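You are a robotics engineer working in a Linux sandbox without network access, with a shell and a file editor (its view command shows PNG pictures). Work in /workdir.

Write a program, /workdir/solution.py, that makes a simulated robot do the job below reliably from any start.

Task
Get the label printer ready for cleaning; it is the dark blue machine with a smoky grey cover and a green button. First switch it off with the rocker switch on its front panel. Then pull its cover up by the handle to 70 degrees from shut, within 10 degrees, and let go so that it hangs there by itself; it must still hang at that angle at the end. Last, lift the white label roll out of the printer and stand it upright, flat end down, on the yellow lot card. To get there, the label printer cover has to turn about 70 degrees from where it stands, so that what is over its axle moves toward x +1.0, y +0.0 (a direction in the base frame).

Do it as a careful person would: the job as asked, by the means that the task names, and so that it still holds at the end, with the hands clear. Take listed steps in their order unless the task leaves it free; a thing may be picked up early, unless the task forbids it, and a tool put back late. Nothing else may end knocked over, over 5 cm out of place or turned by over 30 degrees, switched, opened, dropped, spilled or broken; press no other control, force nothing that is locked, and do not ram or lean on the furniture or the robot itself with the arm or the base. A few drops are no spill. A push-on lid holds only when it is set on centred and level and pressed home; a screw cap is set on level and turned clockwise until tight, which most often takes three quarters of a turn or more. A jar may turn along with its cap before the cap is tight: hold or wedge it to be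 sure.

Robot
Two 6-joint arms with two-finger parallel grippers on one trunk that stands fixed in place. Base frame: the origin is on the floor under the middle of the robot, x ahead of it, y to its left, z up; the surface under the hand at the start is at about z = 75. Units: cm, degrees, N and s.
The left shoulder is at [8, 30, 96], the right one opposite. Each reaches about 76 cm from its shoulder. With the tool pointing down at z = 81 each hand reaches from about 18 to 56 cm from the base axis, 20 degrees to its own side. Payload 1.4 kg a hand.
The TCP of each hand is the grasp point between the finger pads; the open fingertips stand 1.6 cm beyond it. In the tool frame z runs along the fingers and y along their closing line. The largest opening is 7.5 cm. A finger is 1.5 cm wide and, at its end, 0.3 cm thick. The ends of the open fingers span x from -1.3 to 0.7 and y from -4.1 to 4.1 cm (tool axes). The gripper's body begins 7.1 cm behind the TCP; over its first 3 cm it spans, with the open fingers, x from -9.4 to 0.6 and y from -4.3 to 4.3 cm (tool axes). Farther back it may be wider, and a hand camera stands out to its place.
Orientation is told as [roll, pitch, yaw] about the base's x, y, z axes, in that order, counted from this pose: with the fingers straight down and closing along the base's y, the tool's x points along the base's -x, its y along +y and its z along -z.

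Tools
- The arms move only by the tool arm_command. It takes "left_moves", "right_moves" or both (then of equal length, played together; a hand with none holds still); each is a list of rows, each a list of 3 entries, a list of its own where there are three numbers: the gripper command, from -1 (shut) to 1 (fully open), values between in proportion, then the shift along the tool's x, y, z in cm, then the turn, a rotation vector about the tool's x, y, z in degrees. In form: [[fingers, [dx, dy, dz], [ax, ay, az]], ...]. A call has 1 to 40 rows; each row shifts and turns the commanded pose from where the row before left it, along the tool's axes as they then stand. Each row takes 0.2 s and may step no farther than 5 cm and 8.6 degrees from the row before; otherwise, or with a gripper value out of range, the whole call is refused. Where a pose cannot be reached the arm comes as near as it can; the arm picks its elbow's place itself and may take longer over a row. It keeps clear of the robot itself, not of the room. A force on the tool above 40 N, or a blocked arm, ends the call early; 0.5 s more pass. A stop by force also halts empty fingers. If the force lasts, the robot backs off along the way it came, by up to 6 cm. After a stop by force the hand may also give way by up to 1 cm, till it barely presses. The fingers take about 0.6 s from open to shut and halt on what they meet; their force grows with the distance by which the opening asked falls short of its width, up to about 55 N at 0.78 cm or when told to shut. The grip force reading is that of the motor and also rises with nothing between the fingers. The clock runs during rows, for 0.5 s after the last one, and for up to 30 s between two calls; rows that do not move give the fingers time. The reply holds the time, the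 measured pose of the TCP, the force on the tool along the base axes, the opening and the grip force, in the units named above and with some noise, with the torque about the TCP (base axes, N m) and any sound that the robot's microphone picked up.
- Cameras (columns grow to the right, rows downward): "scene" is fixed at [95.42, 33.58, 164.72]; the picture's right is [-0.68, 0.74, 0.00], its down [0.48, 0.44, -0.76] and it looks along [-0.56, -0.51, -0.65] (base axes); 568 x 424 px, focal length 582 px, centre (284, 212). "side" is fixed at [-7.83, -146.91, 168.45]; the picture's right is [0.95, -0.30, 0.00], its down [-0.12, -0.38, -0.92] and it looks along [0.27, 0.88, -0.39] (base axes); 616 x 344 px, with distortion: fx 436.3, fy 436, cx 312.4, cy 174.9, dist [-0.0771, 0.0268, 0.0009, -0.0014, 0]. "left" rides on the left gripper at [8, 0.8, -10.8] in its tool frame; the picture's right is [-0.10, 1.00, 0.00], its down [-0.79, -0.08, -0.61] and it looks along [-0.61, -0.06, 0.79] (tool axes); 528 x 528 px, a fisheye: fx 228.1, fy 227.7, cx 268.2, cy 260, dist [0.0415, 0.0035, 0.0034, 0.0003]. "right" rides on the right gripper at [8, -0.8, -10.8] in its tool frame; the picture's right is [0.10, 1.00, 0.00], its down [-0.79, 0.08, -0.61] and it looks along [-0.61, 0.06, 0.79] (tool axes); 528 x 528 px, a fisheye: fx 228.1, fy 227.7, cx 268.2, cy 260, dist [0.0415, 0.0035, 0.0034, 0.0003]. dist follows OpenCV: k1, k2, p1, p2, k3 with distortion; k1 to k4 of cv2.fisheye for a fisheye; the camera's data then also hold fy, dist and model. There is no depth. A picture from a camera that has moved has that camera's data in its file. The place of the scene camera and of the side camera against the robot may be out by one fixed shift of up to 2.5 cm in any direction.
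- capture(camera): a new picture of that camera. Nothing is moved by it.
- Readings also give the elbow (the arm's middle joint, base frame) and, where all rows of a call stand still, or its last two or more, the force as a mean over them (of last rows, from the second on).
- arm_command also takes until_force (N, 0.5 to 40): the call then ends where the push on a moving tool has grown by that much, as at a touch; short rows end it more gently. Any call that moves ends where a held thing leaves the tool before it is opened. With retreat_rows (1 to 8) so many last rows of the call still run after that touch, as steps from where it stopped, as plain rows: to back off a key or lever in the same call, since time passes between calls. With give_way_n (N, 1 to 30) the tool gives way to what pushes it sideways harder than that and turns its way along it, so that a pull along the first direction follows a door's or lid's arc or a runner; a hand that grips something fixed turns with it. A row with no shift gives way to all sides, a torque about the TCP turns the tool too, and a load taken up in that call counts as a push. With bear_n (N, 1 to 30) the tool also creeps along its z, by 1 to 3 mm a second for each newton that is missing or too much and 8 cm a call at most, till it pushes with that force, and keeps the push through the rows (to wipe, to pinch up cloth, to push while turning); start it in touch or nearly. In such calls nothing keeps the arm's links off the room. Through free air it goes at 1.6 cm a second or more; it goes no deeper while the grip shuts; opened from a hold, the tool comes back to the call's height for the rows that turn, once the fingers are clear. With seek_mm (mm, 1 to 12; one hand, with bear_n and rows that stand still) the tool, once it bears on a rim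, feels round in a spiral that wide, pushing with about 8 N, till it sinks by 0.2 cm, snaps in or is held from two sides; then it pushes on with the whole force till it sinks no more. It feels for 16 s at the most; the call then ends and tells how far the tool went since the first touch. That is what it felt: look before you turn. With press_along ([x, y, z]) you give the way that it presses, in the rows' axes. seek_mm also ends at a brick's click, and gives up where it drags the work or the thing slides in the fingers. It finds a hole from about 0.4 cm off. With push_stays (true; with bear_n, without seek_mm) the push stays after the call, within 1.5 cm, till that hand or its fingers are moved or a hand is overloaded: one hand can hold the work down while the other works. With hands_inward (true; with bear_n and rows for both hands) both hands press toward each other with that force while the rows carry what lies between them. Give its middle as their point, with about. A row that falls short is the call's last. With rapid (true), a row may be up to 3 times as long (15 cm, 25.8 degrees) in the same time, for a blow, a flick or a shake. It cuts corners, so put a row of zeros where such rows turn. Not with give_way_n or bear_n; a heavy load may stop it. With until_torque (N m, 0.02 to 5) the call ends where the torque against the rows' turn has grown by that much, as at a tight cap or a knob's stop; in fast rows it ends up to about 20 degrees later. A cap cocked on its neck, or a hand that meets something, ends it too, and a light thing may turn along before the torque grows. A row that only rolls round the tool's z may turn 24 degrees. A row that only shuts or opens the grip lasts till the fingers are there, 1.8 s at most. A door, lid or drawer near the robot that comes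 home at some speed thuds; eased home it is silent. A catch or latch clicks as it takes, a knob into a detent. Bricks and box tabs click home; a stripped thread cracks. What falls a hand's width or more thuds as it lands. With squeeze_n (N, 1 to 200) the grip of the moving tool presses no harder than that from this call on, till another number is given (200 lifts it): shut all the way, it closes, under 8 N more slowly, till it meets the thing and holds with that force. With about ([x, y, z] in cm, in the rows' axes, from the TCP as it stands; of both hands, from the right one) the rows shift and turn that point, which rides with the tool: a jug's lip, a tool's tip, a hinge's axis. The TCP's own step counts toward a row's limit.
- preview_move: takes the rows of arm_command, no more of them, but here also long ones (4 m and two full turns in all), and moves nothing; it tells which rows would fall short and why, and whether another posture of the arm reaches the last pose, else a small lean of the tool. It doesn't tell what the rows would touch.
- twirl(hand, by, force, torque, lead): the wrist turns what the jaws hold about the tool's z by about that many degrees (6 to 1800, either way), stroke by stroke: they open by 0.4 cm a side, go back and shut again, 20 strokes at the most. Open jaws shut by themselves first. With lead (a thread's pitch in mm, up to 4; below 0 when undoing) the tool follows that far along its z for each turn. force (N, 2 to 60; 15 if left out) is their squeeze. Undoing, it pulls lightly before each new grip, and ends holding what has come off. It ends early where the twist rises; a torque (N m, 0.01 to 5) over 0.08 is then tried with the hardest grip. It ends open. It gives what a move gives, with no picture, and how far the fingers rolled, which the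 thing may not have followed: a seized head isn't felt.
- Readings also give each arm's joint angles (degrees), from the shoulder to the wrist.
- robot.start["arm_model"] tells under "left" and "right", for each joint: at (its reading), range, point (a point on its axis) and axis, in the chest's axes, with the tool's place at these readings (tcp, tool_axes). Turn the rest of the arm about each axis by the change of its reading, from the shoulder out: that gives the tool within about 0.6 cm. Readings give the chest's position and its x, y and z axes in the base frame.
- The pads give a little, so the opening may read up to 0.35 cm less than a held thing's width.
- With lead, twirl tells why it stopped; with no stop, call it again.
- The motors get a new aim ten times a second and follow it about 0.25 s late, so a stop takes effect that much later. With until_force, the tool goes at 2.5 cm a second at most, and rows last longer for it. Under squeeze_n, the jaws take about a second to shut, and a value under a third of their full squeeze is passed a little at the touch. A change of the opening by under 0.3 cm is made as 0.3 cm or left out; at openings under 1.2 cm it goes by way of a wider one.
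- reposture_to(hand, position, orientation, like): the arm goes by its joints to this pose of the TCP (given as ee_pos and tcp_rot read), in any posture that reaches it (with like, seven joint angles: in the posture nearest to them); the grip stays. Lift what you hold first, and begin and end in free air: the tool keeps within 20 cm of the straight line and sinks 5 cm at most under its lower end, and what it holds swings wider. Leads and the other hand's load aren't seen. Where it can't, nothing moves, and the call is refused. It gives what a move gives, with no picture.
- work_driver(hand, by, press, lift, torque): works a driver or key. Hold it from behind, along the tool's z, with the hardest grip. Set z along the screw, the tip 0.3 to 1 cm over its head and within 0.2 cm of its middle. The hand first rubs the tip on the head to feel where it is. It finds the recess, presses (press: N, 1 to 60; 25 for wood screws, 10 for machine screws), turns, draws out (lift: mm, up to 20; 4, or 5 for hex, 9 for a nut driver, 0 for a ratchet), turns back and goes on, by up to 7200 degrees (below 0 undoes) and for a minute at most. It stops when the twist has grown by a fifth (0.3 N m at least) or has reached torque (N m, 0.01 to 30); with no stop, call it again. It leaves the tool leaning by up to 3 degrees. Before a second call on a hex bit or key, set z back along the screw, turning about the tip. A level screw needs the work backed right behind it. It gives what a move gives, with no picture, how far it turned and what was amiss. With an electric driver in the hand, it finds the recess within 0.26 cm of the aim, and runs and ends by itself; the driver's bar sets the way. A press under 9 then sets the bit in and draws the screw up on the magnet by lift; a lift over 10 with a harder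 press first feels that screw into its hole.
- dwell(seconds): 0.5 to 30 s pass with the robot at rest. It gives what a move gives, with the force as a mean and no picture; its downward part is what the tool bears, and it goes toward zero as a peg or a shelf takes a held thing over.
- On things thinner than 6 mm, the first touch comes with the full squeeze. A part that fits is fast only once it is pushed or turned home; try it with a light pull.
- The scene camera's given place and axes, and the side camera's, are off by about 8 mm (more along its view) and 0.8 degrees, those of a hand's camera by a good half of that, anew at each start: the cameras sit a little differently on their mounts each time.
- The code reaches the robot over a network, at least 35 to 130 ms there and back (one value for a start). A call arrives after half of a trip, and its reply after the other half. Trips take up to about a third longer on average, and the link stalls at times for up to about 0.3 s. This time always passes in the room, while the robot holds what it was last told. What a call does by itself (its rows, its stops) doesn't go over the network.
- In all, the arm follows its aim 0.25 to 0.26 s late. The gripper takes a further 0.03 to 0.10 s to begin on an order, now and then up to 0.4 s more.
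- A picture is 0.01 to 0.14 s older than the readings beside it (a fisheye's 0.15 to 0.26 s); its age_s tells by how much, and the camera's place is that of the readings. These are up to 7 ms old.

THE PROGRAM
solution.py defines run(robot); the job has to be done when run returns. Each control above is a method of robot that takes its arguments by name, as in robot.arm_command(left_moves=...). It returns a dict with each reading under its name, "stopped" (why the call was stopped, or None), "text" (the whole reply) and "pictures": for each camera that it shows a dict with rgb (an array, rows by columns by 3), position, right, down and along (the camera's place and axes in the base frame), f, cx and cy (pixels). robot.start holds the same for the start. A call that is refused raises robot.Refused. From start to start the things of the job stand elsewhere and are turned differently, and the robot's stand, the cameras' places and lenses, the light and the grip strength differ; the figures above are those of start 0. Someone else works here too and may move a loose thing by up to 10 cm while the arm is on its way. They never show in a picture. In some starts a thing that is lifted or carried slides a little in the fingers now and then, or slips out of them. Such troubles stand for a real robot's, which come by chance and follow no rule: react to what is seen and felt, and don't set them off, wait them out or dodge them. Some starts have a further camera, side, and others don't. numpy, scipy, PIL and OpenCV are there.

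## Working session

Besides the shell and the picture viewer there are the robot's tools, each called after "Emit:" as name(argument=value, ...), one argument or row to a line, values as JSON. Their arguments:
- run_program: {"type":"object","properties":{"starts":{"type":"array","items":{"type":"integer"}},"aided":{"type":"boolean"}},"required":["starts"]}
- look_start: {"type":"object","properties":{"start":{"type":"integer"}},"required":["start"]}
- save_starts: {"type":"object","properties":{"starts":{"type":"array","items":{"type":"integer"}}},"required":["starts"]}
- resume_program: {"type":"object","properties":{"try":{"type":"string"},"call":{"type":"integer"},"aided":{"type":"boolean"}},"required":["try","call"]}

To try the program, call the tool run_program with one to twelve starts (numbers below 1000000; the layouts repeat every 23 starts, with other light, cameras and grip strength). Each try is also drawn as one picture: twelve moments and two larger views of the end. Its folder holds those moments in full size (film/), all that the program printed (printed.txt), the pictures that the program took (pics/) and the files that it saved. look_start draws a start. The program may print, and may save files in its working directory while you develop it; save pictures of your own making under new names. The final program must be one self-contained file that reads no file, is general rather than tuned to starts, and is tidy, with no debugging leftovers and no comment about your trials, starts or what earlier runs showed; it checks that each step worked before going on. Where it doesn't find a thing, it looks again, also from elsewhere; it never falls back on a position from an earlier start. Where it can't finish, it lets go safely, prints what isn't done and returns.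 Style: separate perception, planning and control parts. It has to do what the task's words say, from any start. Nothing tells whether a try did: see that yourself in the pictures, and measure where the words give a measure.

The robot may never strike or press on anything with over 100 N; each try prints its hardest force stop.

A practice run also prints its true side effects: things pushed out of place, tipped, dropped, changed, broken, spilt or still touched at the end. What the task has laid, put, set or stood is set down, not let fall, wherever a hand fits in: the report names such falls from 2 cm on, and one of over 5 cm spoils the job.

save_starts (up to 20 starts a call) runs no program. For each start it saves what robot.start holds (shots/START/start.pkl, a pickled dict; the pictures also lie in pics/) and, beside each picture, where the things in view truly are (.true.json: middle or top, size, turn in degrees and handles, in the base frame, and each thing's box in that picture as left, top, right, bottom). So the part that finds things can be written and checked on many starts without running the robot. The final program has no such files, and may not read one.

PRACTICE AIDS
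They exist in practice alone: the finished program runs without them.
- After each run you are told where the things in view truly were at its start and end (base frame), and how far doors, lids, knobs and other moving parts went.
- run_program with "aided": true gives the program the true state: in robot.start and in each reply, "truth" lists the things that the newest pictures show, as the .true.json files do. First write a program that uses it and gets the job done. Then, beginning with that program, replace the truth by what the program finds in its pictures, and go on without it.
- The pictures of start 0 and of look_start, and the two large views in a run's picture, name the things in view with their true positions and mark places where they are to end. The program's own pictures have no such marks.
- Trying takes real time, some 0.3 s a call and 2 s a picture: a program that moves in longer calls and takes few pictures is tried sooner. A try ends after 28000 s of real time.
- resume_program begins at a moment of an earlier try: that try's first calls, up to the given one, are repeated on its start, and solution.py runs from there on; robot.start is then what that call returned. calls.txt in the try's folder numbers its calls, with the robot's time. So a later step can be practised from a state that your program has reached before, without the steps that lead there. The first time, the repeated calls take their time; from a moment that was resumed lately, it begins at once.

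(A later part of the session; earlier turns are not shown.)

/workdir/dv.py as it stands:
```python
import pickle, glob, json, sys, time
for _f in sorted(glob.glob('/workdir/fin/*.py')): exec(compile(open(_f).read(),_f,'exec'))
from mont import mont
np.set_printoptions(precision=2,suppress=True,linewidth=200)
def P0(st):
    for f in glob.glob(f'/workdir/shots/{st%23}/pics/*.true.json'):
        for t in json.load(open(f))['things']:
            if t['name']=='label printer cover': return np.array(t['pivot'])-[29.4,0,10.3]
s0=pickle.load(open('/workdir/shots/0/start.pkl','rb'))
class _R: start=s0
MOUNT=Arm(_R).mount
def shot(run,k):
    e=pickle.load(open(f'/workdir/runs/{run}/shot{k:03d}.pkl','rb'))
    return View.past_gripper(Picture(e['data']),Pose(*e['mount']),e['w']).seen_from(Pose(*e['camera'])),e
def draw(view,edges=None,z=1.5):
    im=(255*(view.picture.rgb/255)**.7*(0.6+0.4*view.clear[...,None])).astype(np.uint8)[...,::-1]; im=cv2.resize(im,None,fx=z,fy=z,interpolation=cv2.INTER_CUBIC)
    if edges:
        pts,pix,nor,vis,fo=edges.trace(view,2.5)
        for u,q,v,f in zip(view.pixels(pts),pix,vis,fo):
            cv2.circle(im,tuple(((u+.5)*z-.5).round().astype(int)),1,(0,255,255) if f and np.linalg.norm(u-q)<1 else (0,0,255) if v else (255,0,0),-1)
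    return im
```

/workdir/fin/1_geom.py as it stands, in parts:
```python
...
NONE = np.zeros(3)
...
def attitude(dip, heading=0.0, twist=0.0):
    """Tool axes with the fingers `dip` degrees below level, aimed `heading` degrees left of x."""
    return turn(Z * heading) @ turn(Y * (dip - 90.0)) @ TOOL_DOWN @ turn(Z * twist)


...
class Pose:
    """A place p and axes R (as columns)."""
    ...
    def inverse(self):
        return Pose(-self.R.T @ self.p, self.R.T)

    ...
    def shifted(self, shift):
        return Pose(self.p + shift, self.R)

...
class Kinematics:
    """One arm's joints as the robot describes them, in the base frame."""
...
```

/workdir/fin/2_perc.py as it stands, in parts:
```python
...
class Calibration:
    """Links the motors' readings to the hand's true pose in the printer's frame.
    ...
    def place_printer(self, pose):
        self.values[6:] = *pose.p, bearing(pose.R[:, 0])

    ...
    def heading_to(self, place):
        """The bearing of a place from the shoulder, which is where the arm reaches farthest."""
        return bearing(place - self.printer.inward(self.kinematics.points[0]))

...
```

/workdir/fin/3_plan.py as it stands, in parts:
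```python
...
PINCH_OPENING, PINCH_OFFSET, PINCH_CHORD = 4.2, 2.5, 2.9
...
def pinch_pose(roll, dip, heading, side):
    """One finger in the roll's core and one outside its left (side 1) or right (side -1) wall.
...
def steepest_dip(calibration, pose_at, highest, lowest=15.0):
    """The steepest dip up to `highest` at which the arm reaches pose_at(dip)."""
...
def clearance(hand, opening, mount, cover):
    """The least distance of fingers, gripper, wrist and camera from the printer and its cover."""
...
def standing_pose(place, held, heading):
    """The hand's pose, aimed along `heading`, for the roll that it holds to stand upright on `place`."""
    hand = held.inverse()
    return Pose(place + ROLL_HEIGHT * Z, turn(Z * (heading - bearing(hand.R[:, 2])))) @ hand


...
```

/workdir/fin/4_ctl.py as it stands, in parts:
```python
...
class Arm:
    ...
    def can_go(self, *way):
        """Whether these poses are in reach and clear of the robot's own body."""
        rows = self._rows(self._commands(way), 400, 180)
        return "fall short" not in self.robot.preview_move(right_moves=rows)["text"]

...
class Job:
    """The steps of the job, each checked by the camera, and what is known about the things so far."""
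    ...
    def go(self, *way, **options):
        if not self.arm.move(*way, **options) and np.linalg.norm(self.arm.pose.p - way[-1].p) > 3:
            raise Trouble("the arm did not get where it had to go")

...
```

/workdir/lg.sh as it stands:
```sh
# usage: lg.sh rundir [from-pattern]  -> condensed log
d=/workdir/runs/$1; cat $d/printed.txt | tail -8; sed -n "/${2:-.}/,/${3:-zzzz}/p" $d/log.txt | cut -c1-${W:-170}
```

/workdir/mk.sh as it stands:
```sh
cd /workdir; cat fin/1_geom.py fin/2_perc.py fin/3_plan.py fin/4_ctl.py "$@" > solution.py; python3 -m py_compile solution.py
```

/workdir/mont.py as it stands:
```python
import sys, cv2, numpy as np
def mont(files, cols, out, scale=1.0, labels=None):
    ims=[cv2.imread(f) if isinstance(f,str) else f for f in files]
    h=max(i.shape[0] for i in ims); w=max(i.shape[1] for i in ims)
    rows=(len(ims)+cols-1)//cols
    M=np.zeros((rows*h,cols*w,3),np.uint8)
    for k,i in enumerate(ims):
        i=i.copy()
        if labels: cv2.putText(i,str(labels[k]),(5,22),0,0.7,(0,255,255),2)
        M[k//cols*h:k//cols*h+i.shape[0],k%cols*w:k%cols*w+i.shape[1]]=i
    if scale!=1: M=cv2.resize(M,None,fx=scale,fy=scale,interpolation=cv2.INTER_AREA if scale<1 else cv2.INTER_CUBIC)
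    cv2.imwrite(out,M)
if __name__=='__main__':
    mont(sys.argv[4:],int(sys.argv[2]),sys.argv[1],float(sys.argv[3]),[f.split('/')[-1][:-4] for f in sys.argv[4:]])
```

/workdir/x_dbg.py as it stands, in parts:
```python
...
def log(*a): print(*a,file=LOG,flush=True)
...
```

```bash
cd /workdir; W=150 bash lg.sh 017_start0 "== move_roll"
```

```text
The printer is off, its cover hangs at 69 degrees and the roll stands on the lot card.
== move_roll
t 88.2 at [-12.21  -0.    18.17] dip 87 h 4 lag [-0.2 -0.   0.2] F [-3  0 -1] w 7.49  
  shot 8 switch -0.0  cover 68.2 roll [21.6   6.    8.85] 0 card [-19.8   3.   -6.4] 0
     locate [0.88 0.24 0.78] [-0.9  1.1 -0.2]
     find_card -> P[-20.11   3.18  -6.05]/[0. 0. 5.]
== search_roll
t 90.5 at [ 3.93  0.22 22.04] dip 53 h 1 lag [-0.1  0.2  0.1] F [2 1 2] w 7.49  
  shot 9 switch -0.0  cover 68.2 roll [21.6   6.    8.85] 0 card [-19.8   3.   -6.4] 0
     locate [-0.76 -0.23 -0.37] [-0.2 -0.9  0.3]
     find_roll -> [21.64  5.98  8.8 ]
     plan_pinch -> None
== drag [21.64  5.98  8.8 ]
t 95.3 at [18.25  4.52 15.81] dip 54 h 19 lag [-0.1 -0.1  0.6] F [-8 -2 -3] w 0.0  
  shot 10 switch -0.0  cover 68.2 roll [21.6   6.    8.85] 0 card [-19.8   3.   -6.4] 0
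     locate [ 0.18 -0.44 -0.31] [-0.6  0.1 -0.2]
     find_roll -> [21.53  6.18  8.89]
t 96.8 at [18.92  4.24 14.66] dip 54 h 18 lag [-0.1 -0.2  0.7] F [-4 -2  0] w 0.0  
t 98.2 at [19.2   4.63 13.27] dip 55 h 19 lag [-0.3 -0.2  0.4] F [-2 -2  1] w 0.0  
t 99.4 at [19.83  5.05 12.48] dip 55 h 18 lag [-0.3 -0.3  0.4] F [-8 -2 -1] w 0.0  
t 100.6 at [20.36  5.43 11.45] dip 55 h 19 lag [-0.3 -0.3  0.4] F [-7 -3 -2] w 0.0  
t 101.8 at [20.75  5.53 10.64] dip 55 h 19 lag [-0.3 -0.3  0.3] F [-15  -4  -2] w 0.0  
t 103.1 at [21.31  5.68 10.39] dip 55 h 19 lag [-0.1 -0.3  0.7] F [-9 -2  0] w 0.0  
t 104.2 at [21.59  5.84  9.86] dip 54 h 19 lag [-0.1 -0.3  1. ] F [-6 -2 -1] w 0.0  
t 105.2 at [21.71  5.88  9.88] dip 54 h 19 lag [ 0.1 -0.3  1.3] F [3 0 3] w 0.0  
t 106.4 at [21.89  5.7   9.78] dip 52 h 19 lag [0.9 0.2 1.3] F [8 2 1] w 0.0  
t 107.8 at [20.72  5.07  9.62] dip 51 h 19 lag [1.  0.6 1.5] F [7 2 2] w 0.0  
t 109.0 at [20.25  4.76  9.58] dip 49 h 19 lag [1.  0.7 1.5] F [3 1 2] w 0.0  
t 110.2 at [19.77  4.18  9.57] dip 50 h 19 lag [1.2 0.9 1.6] F [6 2 1] w 0.0  
t 111.4 at [19.2   3.49  9.56] dip 50 h 19 lag [1.2 0.9 1.6] F [3 2 2] w 0.0  
t 112.6 at [18.52  2.73  9.6 ] dip 49 h 20 lag [1.1 0.6 1.5] F [6 2 3] w 0.0  
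t 113.9 at [17.83  2.21  9.58] dip 51 h 19 lag [1.3 0.8 1.6] F [-1  2  1] w 0.0  
t 115.1 at [17.08  1.51  9.61] dip 49 h 19 lag [1.1 0.6 1.5] F [5 2 1] w 0.0  
t 116.3 at [16.51  1.05  9.61] dip 50 h 19 lag [1.4 0.7 1.6] F [4 2 0] w 0.0  
t 117.5 at [15.77  0.51  9.64] dip 49 h 20 lag [1.2 0.7 1.5] F [5 1 2] w 0.0  
t 118.7 at [15.08 -0.13  9.63] dip 51 h 19 lag [1.4 0.8 1.6] F [3 2 1] w 0.0  
t 121.8 at [ 7.2  -0.32 20.97] dip 50 h 20 lag [ 0.2 -0.3 -0. ] F [5 0 1] w 0.0  
== search_roll
t 124.8 at [ 4.03 -0.18 21.92] dip 53 h 1 lag [ 0.  -0.2 -0.1] F [2 1 1] w 7.49  
  shot 11 switch -0.0  cover 68.8 roll [16.    0.4   8.85] 0 card [-19.8   3.   -6.4] 0
     locate [-0.14  0.04 -0.07] [ 0.6 -0.2 -0.2]
     find_roll -> [15.82  0.39  8.94]
     plan_pinch -> (54 -9.39 1)
== pinch [15.82  0.39  8.94] 54 -9.39 1
t 127.1 at [12.67  3.12 14.35] dip 54 h -8 lag [ 0.1 -0.3  0.2] F [2 1 2] w 4.19  
  shot 12 switch -0.0  cover 68.8 roll [16.    0.4   8.85] 0 card [-19.8   3.   -6.4] 0
     locate [ 0.04 -0.58 -0.21] [ 0.5 -0.1  0.4]
     find_roll -> [15.95  0.15  8.92]
t 128.8 at [13.04  2.78 13.13] dip 54 h -8 lag [-0.3 -0.3  0.3] F [-5 -2 -1] w 4.19  
t 130.2 at [14.    3.02 12.05] dip 54 h -8 lag [-0.3 -0.1  0.5] F [-7 -4 -2] w 4.19  
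t 131.6 at [14.64  3.11 10.66] dip 54 h -9 lag [-0.4  0.   0.4] F [-7 -2 -1] w 4.19  
t 132.6 at [14.74  3.03 10.65] dip 54 h -9 lag [-0.3  0.1  0.4] F [-6 -2 -1] w 4.19  
t 133.8 at [15.14  3.11 10.12] dip 54 h -9 lag [-0.3  0.1  0.5] F [-6 -2 -1] w 4.19  
t 135.0 at [15.41  2.93  9.55] dip 54 h -9 lag [-0.4  0.1  0.5] F [-6 -3 -2] w 4.19  
t 136.2 at [15.84  2.75  8.85] dip 54 h -9 lag [-0.3  0.1  0.4] F [-7 -2 -2] w 4.19  
t 137.4 at [16.25  2.63  8.32] dip 54 h -9 lag [-0.3  0.1  0.5] F [-7 -2  0] w 4.19  
t 139.8 at [16.51  2.7   8.36] dip 54 h -9 lag [-0.   0.2  0.5] F [-4 -1  0] w 2.05  
t 143.0 at [15.32  2.45 17.56] dip 52 h -9 lag [-0.3 -0.2 -0.8] F [ 3  1 -1] w 2.05  
t 145.4 at [ 0.02  1.95 18.14] dip 56 h 15 lag [-0.2 -0.3 -0.7] F [4 1 0] w 1.95  
== set_down
== hover 9
t 150.2 at [-21.93   1.45   7.89] dip 55 h 120 lag [ 0.2 -0.4  0. ] F [2 0 0] w 1.82  
  shot 13 switch -0.0  cover 68.8 roll [-19.5    2.3    8.35] 9 card [-19.8   3.   -6.4] 0
     locate None
     find_card -> P[-20.27   4.13  -6.2 ]/[0. 0. 5.]
t 152.7 at [-22.2    2.57   2.88] dip 55 h 119 lag [ 0.1 -0.3  0.2] F [ 0 -2  1] w 1.79  
t 153.9 at [-22.24   2.53   2.06] dip 55 h 120 lag [ 0.1 -0.4  0.2] F [0 0 1] w 1.79  
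t 155.1 at [-22.27   2.76   1.26] dip 55 h 120 lag [ 0.1 -0.3  0.2] F [ 0 -1  0] w 1.79  
t 156.3 at [-22.32   2.92   0.43] dip 55 h 119 lag [ 0.  -0.2  0.1] F [ 0 -1  1] w 1.79  
== release_roll 4.50
t 157.3 at [-22.32   3.08   0.04] dip 55 h 119 lag [ 0.1 -0.2  0.2] F [ 2 -2  0] w 1.79  
t 158.3 at [-22.37   3.07  -0.37] dip 55 h 120 lag [ 0.  -0.2  0.2] F [-1 -2  1] w 1.79  
t 159.3 at [-22.34   3.08  -0.54] dip 55 h 120 lag [ 0.1 -0.2  0.4] F [ 0 -2  3] w 1.79  
t 160.3 at [-22.37   3.12  -0.58] dip 55 h 120 lag [ 0.  -0.1  0.8] F [ 0 -2  8] w 1.79  
t 161.2 at [-22.4    3.26  -0.67] dip 54 h 120 lag [0.  0.  1.1] F [ 0 -3 11] w 1.79  
t 162.4 at [-22.4    3.26  -0.65] dip 54 h 120 lag [0.  0.  0.4] F [ 0 -1  6] w 1.79  
t 164.4 at [-22.32   3.31  -0.73] dip 54 h 119 lag [0.1 0.1 0.3] F [1 0 2] w 4.19  
t 166.4 at [-22.51   2.95   2.12] dip 54 h 120 lag [-0.4 -0.2 -0.3] F [ 0  2 -2] w 4.19  
t 168.2 at [-21.99   2.21  10.62] dip 54 h 120 lag [-0.2 -0.1 -0.3] F [ 0  1 -1] w 4.19  
t 172.4 at [-12.19   0.05  18.  ] dip 88 h 20 lag [-0.2  0.  -0. ] F [-4 -2 -3] w 7.49  
  shot 14 switch -0.0  cover 68.8 roll [-20.     4.3   -0.85] 0 card [-19.8   3.   -6.4] 0
     locate [0.61 0.5  0.74] [-1.3  0.9 -0.1]
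     find_roll -> [-20.22   4.56  -0.43]
     find_card -> P[-20.07   3.13  -6.07]/[0. 0. 5.]
== raise_cover
t 175.2 at [-5.94 -0.16 26.1 ] dip 39 h 0 lag [ 0.  -0.2  0.1] F [3 1 2] w 7.49  
  shot 15 switch -0.0  cover 68.8 card [-19.8   3.   -6.4] 0
     locate [-0.79 -0.17 -0.6 ] [ 0.1 -1.1  0.1]
     measure_cover -> 69.00
```

View /workdir/runs/017_start0/film.png

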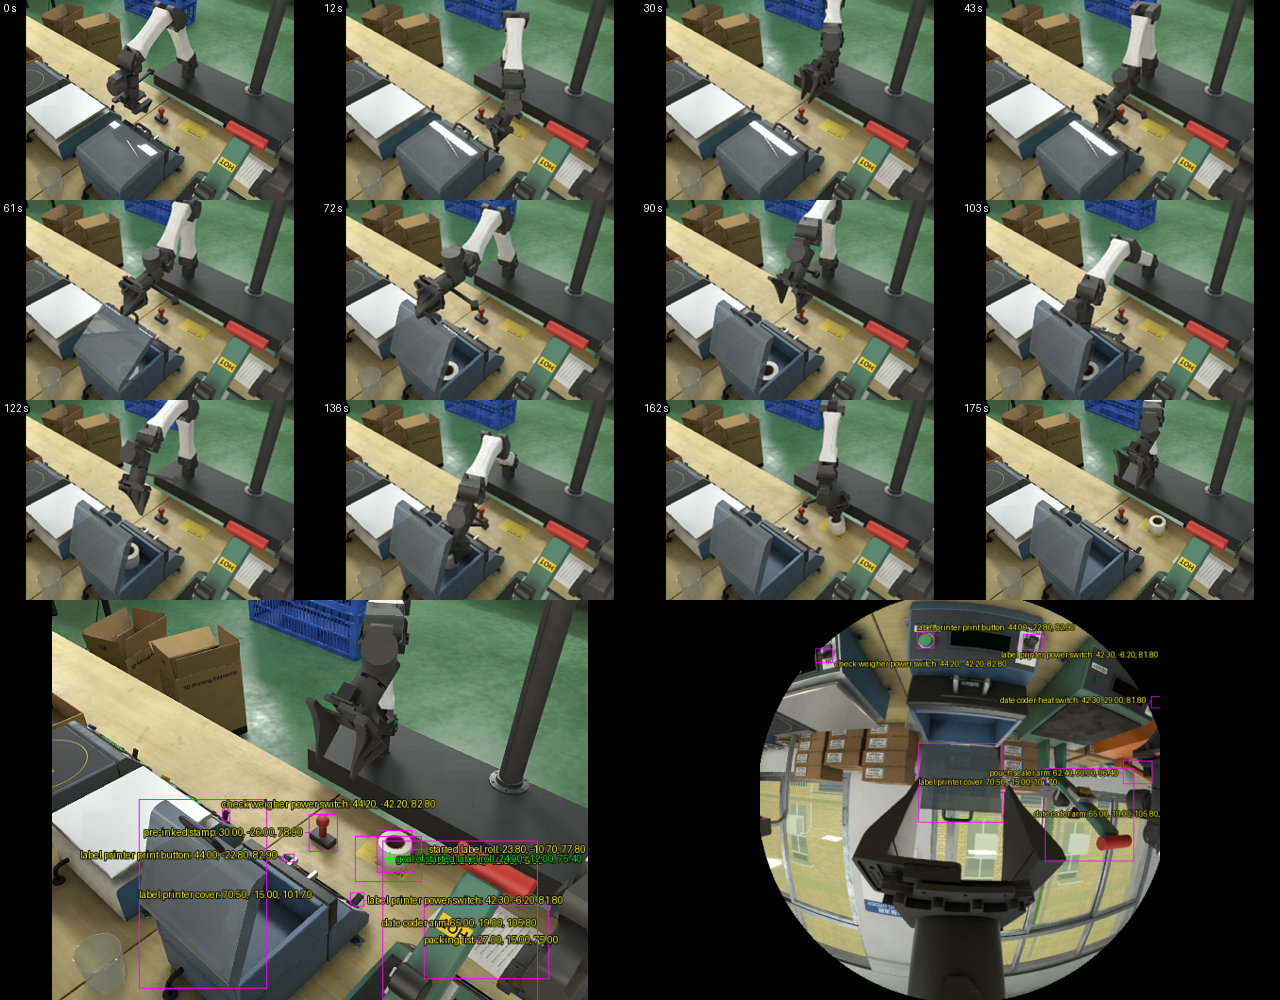

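```bash
cd /workdir; cat > key.sh <<'E'
# key lines of runs
for r in "$@"; do echo "#### $r: $(tail -2 runs/$r/printed.txt | cut -c1-150)"; awk '/^== /{print; next} /shot/{ if(roll) print last "\n" $0; next} /find_roll|plan_pinch|find_card|measure_cover|locate None/{print} /^t /{last=$0; if(/click|thud|out of reach|force|left|block/) print} /== move_roll/{roll=1}' runs/$r/log.txt | sed 's/switch [-0-9.]* //; s/lag \[[^]]*\]//' | cut -c1-${W:-130}; done
E
sed -i 's/\/^== \/{print; next}/\/== move_roll\/{roll=1} \/^== \/{print; next}/' key.sh; bash key.sh 017_start1 017_start16 017_start21; cat x_dbg.py | head -40
```

```text
#### 017_start1: The printer is off, its cover hangs at 70 degrees and the roll stands on the lot card.
== switch_off
== push_switch
t 19.7 at [-2.16  8.93  2.32] dip 51 h 0  F [2 1 6] w 0.0  ['heard: click']
== raise_cover
== take_handle
== swing_cover
== leave_handle
     measure_cover -> 71.00
== move_roll
t 81.6 at [-12.04  -0.04  18.28] dip 87 h 11  F [-4 -2 -3] w 7.5  
  shot 8  cover 69.0 roll [16.3  -3.3   8.85] 0 card [-19.8   3.   -6.4] 0
     find_card -> P[-20.     3.16  -6.32]/[0. 0. 5.]
== search_roll
t 83.8 at [ 3.7   0.17 22.57] dip 53 h 1  F [-2 -1  0] w 7.5  
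  shot 9  cover 69.0 roll [16.3  -3.3   8.85] 0 card [-19.8   3.   -6.4] 0
     find_roll -> [16.21 -3.29  8.91]
     plan_pinch -> (53.39 7.99 1)
== pinch [16.21 -3.29  8.91] 53.39 7.99 1
t 86.3 at [12.12 -1.34 13.2 ] dip 54 h 7  F [8 5 2] w 4.19  
  shot 10  cover 69.0 roll [16.3  -3.3   8.85] 0 card [-19.8   3.   -6.4] 0
     locate None
     find_roll -> [16.29 -2.89  9.18]
== set_down
== hover 9
t 106.1 at [-22.19   3.96   7.06] dip 55 h 56  F [2 2 1] w 1.84  
  shot 11  cover 69.0 roll [-19.3    2.6    7.45] 2 card [-19.8   3.   -6.4] 0
     find_card -> P[-19.89   3.02  -6.54]/[0. 0. 5.]
== release_roll 4.50
t 125.6 at [-12.03  -0.08  18.27] dip 87 h 19  F [-10  -6  -4] w 7.5  
  shot 12  cover 69.0 roll [-18.9    3.7   -0.85] 0 card [-19.8   2.9  -6.4] 0
     find_roll -> [-19.04   3.86  -0.8 ]
     find_card -> P[-19.93   3.07  -6.28]/[0. 0. 5.]
== raise_cover
t 128.3 at [-5.86  0.01 25.79] dip 39 h -0  F [4 2 3] w 7.5  
  shot 13  cover 69.0 card [-19.8   2.9  -6.4] 0
     measure_cover -> 70.00
#### 017_start16: The printer is off, its cover hangs at 69 degrees and the roll stands on the lot card.
== switch_off
== push_switch
t 22.6 at [-2.07  8.67  2.28] dip 51 h -0  F [5 0 7] w 0.0  ['heard: click']
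== raise_cover
== take_handle
== swing_cover
== leave_handle
     measure_cover -> 69.00
== move_roll
t 85.0 at [-11.34   0.16  18.08] dip 85 h 15  F [-4 -2 -1] w 7.45  
  shot 8  cover 67.8 roll [21.2   1.2   8.85] 0 card [-19.8   3.   -6.4] 0
     find_card -> P[-19.99   3.15  -6.29]/[0. 0. 5.]
== search_roll
t 87.3 at [ 3.8   0.22 22.07] dip 53 h 0  F [-1  0 -1] w 7.45  
  shot 9  cover 67.8 roll [21.2   1.2   8.85] 0 card [-19.8   3.   -6.4] 0
     find_roll -> [21.23  1.2   8.8 ]
     plan_pinch -> None
== drag [21.23  1.2   8.8 ]
t 92.6 at [16.63 -0.68 14.87] dip 46 h 17  F [2 1 1] w 0.0  
  shot 10  cover 67.8 roll [24.2   5.9   8.85] 0 card [-19.8   3.   -6.4] 0
     locate None
     find_roll -> [24.35  6.51  8.86]
== search_roll
t 98.9 at [ 4.07  0.01 22.03] dip 53 h 1  F [1 0 1] w 7.45  
  shot 11  cover 67.8 roll [24.2   5.9   8.85] 0 card [-19.8   3.   -6.4] 0
     find_roll -> [24.22  5.9   8.73]
     plan_pinch -> None
== drag [24.22  5.9   8.73]
t 104.7 at [19.12  3.51 13.42] dip 32 h 20  F [-7 -2  0] w 0.0  
  shot 12  cover 67.8 roll [24.2   5.9   8.85] 0 card [-19.8   3.   -6.4] 0
     locate None
     find_roll -> [24.31  6.29  8.87]
== search_roll
t 136.6 at [ 4.16  0.09 21.88] dip 53 h 0  F [5 2 1] w 7.48  
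  shot 13  cover 67.8 roll [15.6  -0.1   8.85] 0 card [-19.8   3.   -6.4] 0
     find_roll -> [15.59 -0.    8.86]
     plan_pinch -> (50.34 2.09 -1)
== pinch [15.59 -0.    8.86] 50.34 2.09 -1
t 139.3 at [11.62 -2.33 13.05] dip 52 h 1  F [8 4 1] w 4.17  
  shot 14  cover 67.8 roll [15.6  -0.1   8.85] 0 card [-19.8   3.   -6.4] 0
     locate None
     find_roll -> [15.73 -0.03  8.92]
== set_down
== hover 9
t 162.5 at [-18.65   0.7    7.34] dip 53 h 39  F [ 4  1 -1] w 2.35  
  shot 15  cover 67.8 roll [-19.8    2.2    8.75] 3 card [-19.8   3.   -6.4] 0
     find_card -> P[-19.92   3.07  -6.51]/[0. 0. 5.]
== release_roll 4.50
t 187.4 at [-11.2    0.41  17.85] dip 85 h 17  F [-5 -3 -3] w 7.5  
  shot 16  cover 67.8 roll [-19.4    3.3   -0.85] 0 card [-19.8   3.   -6.4] 0
     find_roll -> [-19.56   3.52  -0.63]
     find_card -> P[-20.01   3.18  -6.29]/[0. 0. 4.]
== raise_cover
t 190.2 at [-5.79 -0.04 25.63] dip 39 h -0  F [6 4 4] w 7.5  
  shot 17  cover 67.8 card [-19.8   3.   -6.4] 0
     measure_cover -> 69.00
#### 017_start21: The printer is off, its cover hangs at 70 degrees and the roll stands on the lot card.
== switch_off
== push_switch
t 23.6 at [-2.26  8.89  2.08] dip 51 h 0  F [ 6  1 11] w 0.0  ['heard: click']
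== raise_cover
== take_handle
== swing_cover
== leave_handle
     measure_cover -> 70.00
== move_roll
t 85.3 at [-12.17   0.06  18.16] dip 88 h 14  F [-6 -3 -3] w 7.45  
  shot 8  cover 68.8 roll [18.4   5.6   8.85] 0 card [-19.8   3.   -6.4] 0
     find_card -> P[-20.     3.16  -6.19]/[0. 0. 5.]
== search_roll
t 87.7 at [ 3.75  0.24 22.27] dip 53 h 1  F [0 0 1] w 7.45  
  shot 9  cover 68.8 roll [18.4   5.6   8.85] 0 card [-19.8   3.   -6.4] 0
     find_roll -> [18.35  5.58  8.82]
     plan_pinch -> None
== drag [18.35  5.58  8.82]
t 92.4 at [14.83  3.77 15.57] dip 51 h 23  F [-9 -2 -3] w 0.0  
  shot 10  cover 68.8 roll [18.4   5.6   8.85] 0 card [-19.8   3.   -6.4] 0
     locate None
     find_roll -> [18.24  6.31  8.87]
== search_roll
t 120.5 at [ 4.06  0.07 22.23] dip 53 h 1  F [0 0 0] w 7.5  
  shot 11  cover 68.8 roll [15.2  -0.1   8.85] 0 card [-19.8   3.   -6.4] 0
     find_roll -> [15.2  -0.07  8.85]
     plan_pinch -> (54 10.15 -1)
== pinch [15.2  -0.07  8.85] 54 10.15 -1
t 123.0 at [11.94 -2.94 12.81] dip 55 h 10  F [11  4  1] w 4.2  
  shot 12  cover 68.8 roll [15.2  -0.1   8.85] 0 card [-19.8   3.   -6.4] 0
     locate None
     find_roll -> [15.28 -0.09  9.08]
== set_down
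== hover 9
t 146.2 at [-18.46   1.13   7.21] dip 56 h 48  F [ 6  2 -1] w 2.02  
  shot 13  cover 68.8 roll [-19.6    2.9    7.85] 4 card [-19.8   3.   -6.4] 0
     find_card -> P[-19.97   3.14  -6.46]/[0. 0. 5.]
== release_roll 4.50
t 167.0 at [-12.24   0.04  18.19] dip 87 h 18  F [-6 -3 -3] w 7.5  
  shot 14  cover 68.8 roll [-19.3    3.6   -0.85] 0 card [-19.8   3.   -6.4] 0
     find_roll -> [-19.38   3.87  -0.82]
     find_card -> P[-19.93   3.15  -6.23]/[0. 0. 4.]
== raise_cover
t 169.8 at [-5.96  0.01 25.73] dip 39 h 0  F [3 2 2] w 7.5  
  shot 15  cover 68.8 card [-19.8   3.   -6.4] 0
     measure_cover -> 70.00
import pickle
np.set_printoptions(precision=2,suppress=True,linewidth=200)
LOG=open('log.txt','w'); SHOTS=[]
def log(*a): print(*a,file=LOG,flush=True)
_send=Arm._send
def send(s,*a,**k):
    ok=_send(s,*a,**k); L=s.reply; m=read_pose(L); P=s.pose
    log('t',L['clock'],'at',P.p,'dip %.0f'%np.degrees(-np.arcsin(P.R[2,2])),'lag',m.p-s.told.p,'F',L['right_wrist_force'],'w',L['right_gripper_width'],L['right_gripper_force'],'q',s.joints.round().astype(int),L['stopped'] or '',[l for l in L['text'].split('\n') if not l.startswith(('left_','right_','chest','clock','right joints'))] or '')
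    return ok
Arm._send=send
def look(s):
    r=s.robot.capture(camera=HAND); pic=Picture(r['pictures'][HAND]); c=s.pose@s.mount; s.truth=r.get('truth') or []
    SHOTS.append(dict(data=r['pictures'][HAND],camera=(c.p,c.R),mount=(s.mount.p,s.mount.R),w=s.opening,truth=s.truth,values=s.calibration.values,views=[((v[0].p,v[0].R),v[1],(v[2].p,v[2].R)) for v in s.calibration.views],reply={k:v for k,v in s.reply.items() if k!='pictures'}))
    pickle.dump(SHOTS[-1],open('shot%03d.pkl'%(len(SHOTS)-1),'wb'))
    log('  shot',len(SHOTS)-1,[(t['name'][-10:],t['now']) if 'now' in t else (t['name'][-10:],t['centre'],t.get('tilt')) for t in s.truth if t['name'] in('label printer cover','label printer power switch','started label roll','lot card')] or '')
    return pic,c,clear_view(pic,s.mount,s.opening)
Arm.look=look
def resumed(robot,run,shot=-1):
    """dev only: rebuild the arm in a resumed try"""
    s0=pickle.load(open('/workdir/shots/1/start.pkl','rb'))
    class R:
        start={**s0,**{k:v for k,v in robot.start.items() if k!='pictures'}}
        def __getattr__(s,n): return getattr(robot,n)
    import glob
    a=Arm(R()); e=pickle.load(open(sorted(glob.glob(f'/workdir/runs/{run}/shot*.pkl'))[shot],'rb'))
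    a.mount=Pose(*e['mount']); a.calibration.values=e['values']; a.calibration.views=[(Pose(*v[0]),v[1],Pose(*v[2])) for v in e.get('views',[])]; a.told_opening=a.opening; return a
def locate(a,bay=True):
    pic,c,clear=a.look(); q,n,c2=fit_edges(pic,c,c,lambda c:printer_edges(c,bar=not bay,bay=bay),clear,(14,9,6,4,2.5))
    log('  locate %.2f %d'%(q,n),c2.p-c.p,turn_vector(c2.R@c.R.T))
    if q>.8 and n>100: a.learn(c2)
    return pic,a.pose@a.mount,clear
def steepest(a,f):
    lo,hi=20,85
    for _ in range(6):
        d=(lo+hi)/2
        if a.calibration.reaches(f(d),a.kinematics.home,.6): lo=d
        else: hi=d
    return lo
```

```bash
cd /workdir; cat > e1.py <<'E'

def run(robot):
    job=Job(robot); a=job.arm
    job.go(Pose((38,-15,100),attitude(60,20)))
    for y in (-12,-17,-2):
      for side in (1,-1):
        for dip in (42,54):
            held=pinch_pose(NONE,dip,0,side).inverse()
            for x in (19,21,22.5,24,26.5):
                if y!=-12 and x not in (21,24): continue
                s=''
                for h in range(24,121,8):
                    low=standing_pose(np.array([x,y,74.]),held,h)
                    s+=' %3d'%h if a.can_go(low.shifted(11*Z),low) else '   .'
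                print(y,side,dip,x,s)
E
bash mk.sh dbg.py e1.py
```

```text
(no output)
```

Emit:
run_program(
  starts=[0],
  aided=true,
)

```text
start 0: the program ran to its end; ended at 42 s after 469 calls; force stops 0; side effects: none; picture: runs/018_start0/film.png
truly, at the start (base frame, cm): label printer power switch middle [43.2, -6.2, 82.8], turned to 50.0 degrees (shut 0.0, open 50.0); label printer cover middle [62.9, -15.0, 92.8], turned to -0.0 degrees (shut 0.0, open 100.0); lot card middle [24.0, -12.0, 75.0], turned -85.0 degrees; date coder heat switch middle [42.3, 29.0, 81.8], turned to -0.0 degrees (shut 0.0, open 50.0); check weigher power switch middle [44.2, -42.2, 82.8], turned to 50.0 degrees (shut 0.0, open 50.0); pre-inked stamp middle [30.0, -26.0, 78.9], turned -90.0 degrees; packing list middle [27.0, 15.0, 75.0], its own corners [[18.9, 5.0, 75.0], [33.6, 4.0, 75.0], [35.1, 25.0, 75.0], [20.4, 26.0, 75.0]], 100% lying open; sample pouch middle [27.0, 47.0, 75.2]; pouch sealer time dial middle [42.9, 57.0, 82.2], turned to 0.0 degrees (shut 0.0, open 120.0); check weigher pan middle [60.5, -53.0, 86.8], slid to -0.0 (shut -0.3, open 1.1); date coder arm middle [65.0, 19.0, 105.8], turned to -0.0 degrees (shut 0.0, open 34.0); check weigher tare button middle [45.0, -63.0, 82.9], slid to -0.0 (shut 0.0, open 0.5); pouch sealer power switch middle [43.2, 64.5, 82.8], turned to 50.0 degrees (shut 0.0, open 50.0); sample pouch middle [27.0, 63.0, 75.2]; pouch sealer arm middle [62.4, 60.0, 96.4], turned to -0.0 degrees (shut 0.0, open 32.0); weighing cup middle [82.0, -31.5, 79.0], turned -90.0 degrees
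truly, at the end (base frame, cm): label printer power switch middle [43.2, -6.2, 82.8], turned to 50.0 degrees (shut 0.0, open 50.0); label printer cover middle [62.9, -15.0, 92.8], turned to -0.0 degrees (shut 0.0, open 100.0); lot card middle [24.0, -12.0, 75.0], turned -85.0 degrees; date coder heat switch middle [42.3, 29.0, 81.8], turned to -0.0 degrees (shut 0.0, open 50.0); label printer print button middle [44.0, -22.8, 82.9], slid to -0.0 (shut 0.0, open 0.5); packing list middle [27.0, 15.0, 75.0], its own corners [[18.9, 5.0, 75.0], [33.6, 4.0, 75.0], [35.1, 25.0, 75.0], [20.4, 26.0, 75.0]], 100% lying open; sample pouch middle [27.0, 47.0, 75.2]; pre-inked stamp middle [30.0, -26.0, 78.9], turned -90.0 degrees; pouch sealer time dial middle [42.9, 57.0, 82.2], turned to 0.0 degrees (shut 0.0, open 120.0); date coder arm middle [65.0, 19.0, 105.8], turned to -0.0 degrees (shut 0.0, open 34.0); check weigher power switch middle [44.2, -42.2, 82.8], turned to 50.0 degrees (shut 0.0, open 50.0); pouch sealer power switch middle [43.2, 64.5, 82.8], turned to 50.0 degrees (shut 0.0, open 50.0); sample pouch middle [27.0, 63.0, 75.2]; pouch sealer arm middle [62.4, 60.0, 96.4], turned to -0.0 degrees (shut 0.0, open 32.0)
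truly, parts that move: label printer power switch turns from 0 (shut) to 50 (open) degrees: 50 at the start, 50 to 50 on the way, 50 at the end; label printer cover turns from 0 (shut) to 100 (open) degrees: -0 at the start, -0 to -0 on the way, -0 at the end; date coder heat switch turns from 0 (shut) to 50 (open) degrees: -0 at the start, -0 to -0 on the way, -0 at the end; check weigher power switch turns from 0 (shut) to 50 (open) degrees: 50 at the start, 50 to 50 on the way, 50 at the end; pouch sealer time dial turns from 0 (shut) to 120 (open) degrees: 0 at the start, 0 to 0 on the way, 0 at the end; check weigher pan slides from -3 (shut) to 11 (open) mm: -0 at the start, -0 to -0 on the way, -0 at the end; date coder arm turns from 0 (shut) to 34 (open) degrees: -0 at the start, -0 to -0 on the way, -0 at the end; check weigher tare button slides from 0 (shut) to 5 (open) mm: -0 at the start, -0 to -0 on the way, -0 at the end
-12 1 42 19    .   .   .   .   .   .   .   .   .   .   .   .   .
-12 1 42 21    .   .   .   .   .   .   .   .   .   .   .   .   .
-12 1 42 22.5    .   .   .   .   .   .   .   .   .   .   .   .   .
-12 1 42 24    .   .   .   .   .   .   .   .   .   .   .   . 120
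-12 1 42 26.5    .   .   .   .   .   .  72  80  88  96 104 112 120
-12 1 54 19    .   .   .   .   .   .   .   .   .   .   .   .   .
-12 1 54 21    .   .   .   .   .   .   .   .   .   .   .   .   .
-12 1 54 22.5    .   .   .   .   .   .   .   .   .   .   .   .   .
-12 1 54 24    .   .   .   .   .   .   .   .   .   .   .   .   .
-12 1 54 26.5    .   .   .   .   .  64  72  80  88  96 104 112 120
-12 -1 42 19    .   .   .   .   .   .   .   .   .   .   .   .   .
-12 -1 42 21    .   .   .   .   .   .   .   .  88  96 104 112 120
-12 -1 42 22.5    .   .   .   .   .  64  72  80  88  96 104 112 120
-12 -1 42 24    .   .   .   .  56  64  72  80  88  96 104 112 120
-12 -1 42 26.5    .   .   .  48  56  64  72  80  88  96 104 112 120
-12 -1 54 19    .   .   .   .   .   .   .   .   .   .   .   .   .
-12 -1 54 21    .   .   .   .   .   .   .  80  88  96 104 112 120
-12 -1 54 22.5    .   .   .   .   .  64  72  80  88  96 104 112 120
-12 -1 54 24    .   .   .   .  56  64  72  80  88  96 104 112 120
-12 -1 54 26.5    .   .   .  48  56  64  72  80  88  96 104 112 120
-17 1 42 21    .   .   .   .   .   .   .   .   .   .   .   .   .
-17 1 42 24    .   .   .   .   .   .   .   .   .   .   .   .   .
-17 1 54 21    .   .   .   .   .   .   .   .   .   .   .   .   .
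-17 1 54 24    .   .   .   .   .   .   .   .   .   .   .   .   .
-17 -1 42 21    .   .   .   .   .   .   .   .  88  96 104 112 120
-17 -1 42 24    .   .   .   .  56  64  72  80  88  96 104 112 120
-17 -1 54 21    .   .   .   .   .   .   .  80  88  96 104 112 120
-17 -1 54 24    .   .   .   .  56  64  72  80  88  96 104 112 120
-2 1 42 21    .   .   .   .   .   .   .   .   .   .   .   .   .
-2 1 42 24    .   .   .   .   .   .   .   .   .   .   .   . 120
-2 1 54 21    .   .   .   .   .   .   .   .   .   .   .   .   .
-2 1 54 24    .   .   .   .   .   .   .   .   .   .   .   .   .
-2 -1 42 21    .   .   .   .   .   .   .   .  88  96 104 112 120
-2 -1 42 24    .   .   .   .  56  64  72  80  88  96 104 112 120
-2 -1 54 21    .   .   .   .   .   .   .  80  88  96 104 112 120
-2 -1 54 24    .   .   .   .  56  64  72  80  88  96 104 112 120
```

```bash
cd /workdir; cat p1.py; cat > p2.py <<'E'
from dv import *
kin=Kinematics(s0,'right')
for P in ((48.8,-5),(48.8,-10),(48.8,-20),(43.8,-15)):
    cal=Calibration(kin); cal.place_printer(Pose((*P,81.4))); print(P)
    for x in (14,15,16,17,18,19.5):
        s=''
        for y in (-6,-4.5,-3,-1.5,0,2,4,6):
            roll=np.array([x,y,8.9]); best=None
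            for heading in cal.heading_to(roll)+np.arange(-24,17,8):
                dip=steepest_dip(cal,lambda d:pinch_pose(roll,d,heading,-1),54)
                room=clearance(pinch_pose(roll,dip,heading,-1),PINCH_OPENING,MOUNT,69)
                m=min(room,2.2)+.08*dip
                if best is None or m>best[0]: best=(m,dip,room,heading-cal.heading_to(roll))
            s+=' | %2.0f %4.1f %3.0f'%best[1:]
        print(x,s)
E
python3 p2.py
```

```text
from dv import *
K=Kinematics(s0,'right'); C=Calibration(K)
for P in ((48.8,-10),(48.8,-5),(43.8,-15),(48.8,-20)):
    C.values[6:9]=(*P,81.4); print(P)
    for x in (14,15,16,17,18,20,22,24):
        o=[]
        for y in (6,3,0,-3,-6):
            r=np.array([x,y,8.9]); p=plan_pinch(C,MOUNT,70,r)
            if p: o.append('d%.0f h%3.0f s%2d c%.1f'%(*p,clearance(pinch_pose(r,*p),4.2,MOUNT,70)))
            else:
                w=plan_drag(C,MOUNT,70,r); o.append('  drag d%.0f%s c%.1f'%(np.degrees(-np.arcsin(w[0].R[2,2])),'+' if w[0].R[1,0]>0 else '-',min(clearance(p,0,MOUNT,70) for p in w)))
        print('  ',x,' | '.join(o))
(48.8, -5)
14  | 54 -0.4   8 | 53 -0.2  16 | 54  0.8 -24 | 54  1.3  -8 | 53  1.3  -8 | 51  1.2 -16 | 49  1.1 -16 | 47  1.1 -16
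15  | 54 -0.5 -16 | 54 -0.4 -24 | 53  0.8 -24 | 52  1.9 -16 | 50  1.9  -8 | 49  1.8  -8 | 47  1.8  -8 | 44  1.6  -8
16  | 53 -0.5 -16 | 52 -0.4 -24 | 50  0.8 -24 | 49  2.2 -24 | 49  2.5 -16 | 47  2.1 -16 | 44  1.7 -16 | 42  1.3 -16
17  | 51 -0.4 -16 | 50 -0.4 -24 | 49  0.9 -24 | 47  2.1 -24 | 46  2.0 -16 | 44  1.7 -16 | 42  1.3 -16 | 40  0.9 -16
18  | 49 -0.4 -16 | 47 -0.3 -24 | 46  0.9 -24 | 45  1.8 -24 | 43  1.5 -24 | 41  1.1 -24 | 40  0.8 -16 | 38  0.4 -16
19.5  | 45 -0.4 -16 | 44 -0.3 -24 | 42  0.5 -24 | 41  0.5 -24 | 39  0.4 -24 | 38  0.3 -24 | 35 -0.2 -24 | 33 -0.7 -24
(48.8, -10)
14  | 54 -0.5  16 | 54 -0.2 -24 | 54  0.7 -24 | 54  1.3  -8 | 54  1.3  -8 | 54  1.3  -8 | 54  1.3 -16 | 52  1.2 -16
15  | 54 -0.5  16 | 54 -0.2 -24 | 54  1.0 -24 | 54  1.9 -16 | 54  2.1   0 | 53  2.0  -8 | 52  2.0  -8 | 50  1.9  -8
16  | 54 -0.5 -16 | 54 -0.2 -24 | 54  1.0 -24 | 53  2.3 -24 | 53  2.7 -16 | 51  2.6 -16 | 49  2.5 -16 | 47  2.3 -16
17  | 54 -0.5 -16 | 53 -0.2 -24 | 52  1.0 -24 | 51  2.5 -24 | 50  2.3 -16 | 49  2.5 -24 | 47  2.1 -24 | 45  1.9 -16
18  | 52 -0.5 -16 | 51 -0.2 -24 | 50  1.1 -24 | 49  1.9 -24 | 47  1.9 -24 | 46  2.0 -24 | 44  1.7 -24 | 42  1.5 -24
19.5  | 49 -0.5 -16 | 47 -0.2 -24 | 46  0.5 -24 | 45  0.5 -24 | 44  0.5 -24 | 42  0.5 -24 | 41  0.5 -24 | 39  0.3 -24
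(48.8, -20)
14  | 54 -0.5   0 | 54 -0.1 -24 | 54  0.7  -8 | 54  1.3   0 | 54  1.3   0 | 54  1.3   0 | 54  1.3   0 | 54  1.3   0
15  | 54 -0.5   0 | 54 -0.1 -24 | 54  1.1 -16 | 54  1.9  -8 | 54  2.1   8 | 54  2.1   8 | 54  2.1   0 | 54  2.1   0
16  | 54 -0.5   0 | 54 -0.1 -24 | 54  1.2 -24 | 54  2.3 -16 | 54  2.4 -16 | 54  2.5 -16 | 54  2.6 -16 | 54  2.2 -24
17  | 54 -0.5   0 | 54 -0.1 -24 | 54  1.2 -24 | 54  2.6 -24 | 54  2.6 -24 | 54  2.7 -24 | 54  2.7 -24 | 53  2.5 -16
18  | 54 -0.5   0 | 54 -0.1 -24 | 54  1.2 -24 | 54  1.8 -16 | 54  1.8 -16 | 53  1.8 -16 | 52  1.8 -24 | 50  1.8 -24
19.5  | 52 -0.5 -16 | 51 -0.0 -24 | 52  0.4 -16 | 51  0.3 -16 | 50  0.3 -16 | 50  0.4 -16 | 48  0.4 -24 | 47  0.5 -24
(43.8, -15)
14  | 54 -0.5  -8 | 54 -0.1 -24 | 54  0.8 -16 | 54  1.3   0 | 54  1.3  -8 | 54  1.3  -8 | 54  1.3  -8 | 54  1.3  -8
15  | 54 -0.4  -8 | 54 -0.1 -24 | 54  1.2 -24 | 54  1.9  -8 | 54  2.1   0 | 54  2.1   0 | 54  2.1   0 | 54  2.1  -8
16  | 54 -0.4  -8 | 54 -0.1 -24 | 54  1.2 -24 | 54  2.2 -16 | 54  2.2 -24 | 54  2.4 -24 | 54  2.5 -24 | 54  2.5 -24
17  | 54 -0.4  -8 | 54 -0.1 -24 | 54  1.2 -24 | 54  2.6 -24 | 54  2.7 -24 | 54  2.7 -24 | 54  2.7 -24 | 54  2.5 -24
18  | 54 -0.4  -8 | 54 -0.1 -24 | 54  1.2 -24 | 54  1.8 -24 | 54  1.8 -24 | 54  1.8 -24 | 54  1.8 -24 | 54  1.7 -24
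19.5  | 54 -0.4  -8 | 54 -0.1 -24 | 54  0.6 -16 | 54  0.6 -24 | 54  0.6 -24 | 54  0.6 -24 | 54  0.6 -24 | 54  0.6 -24
```

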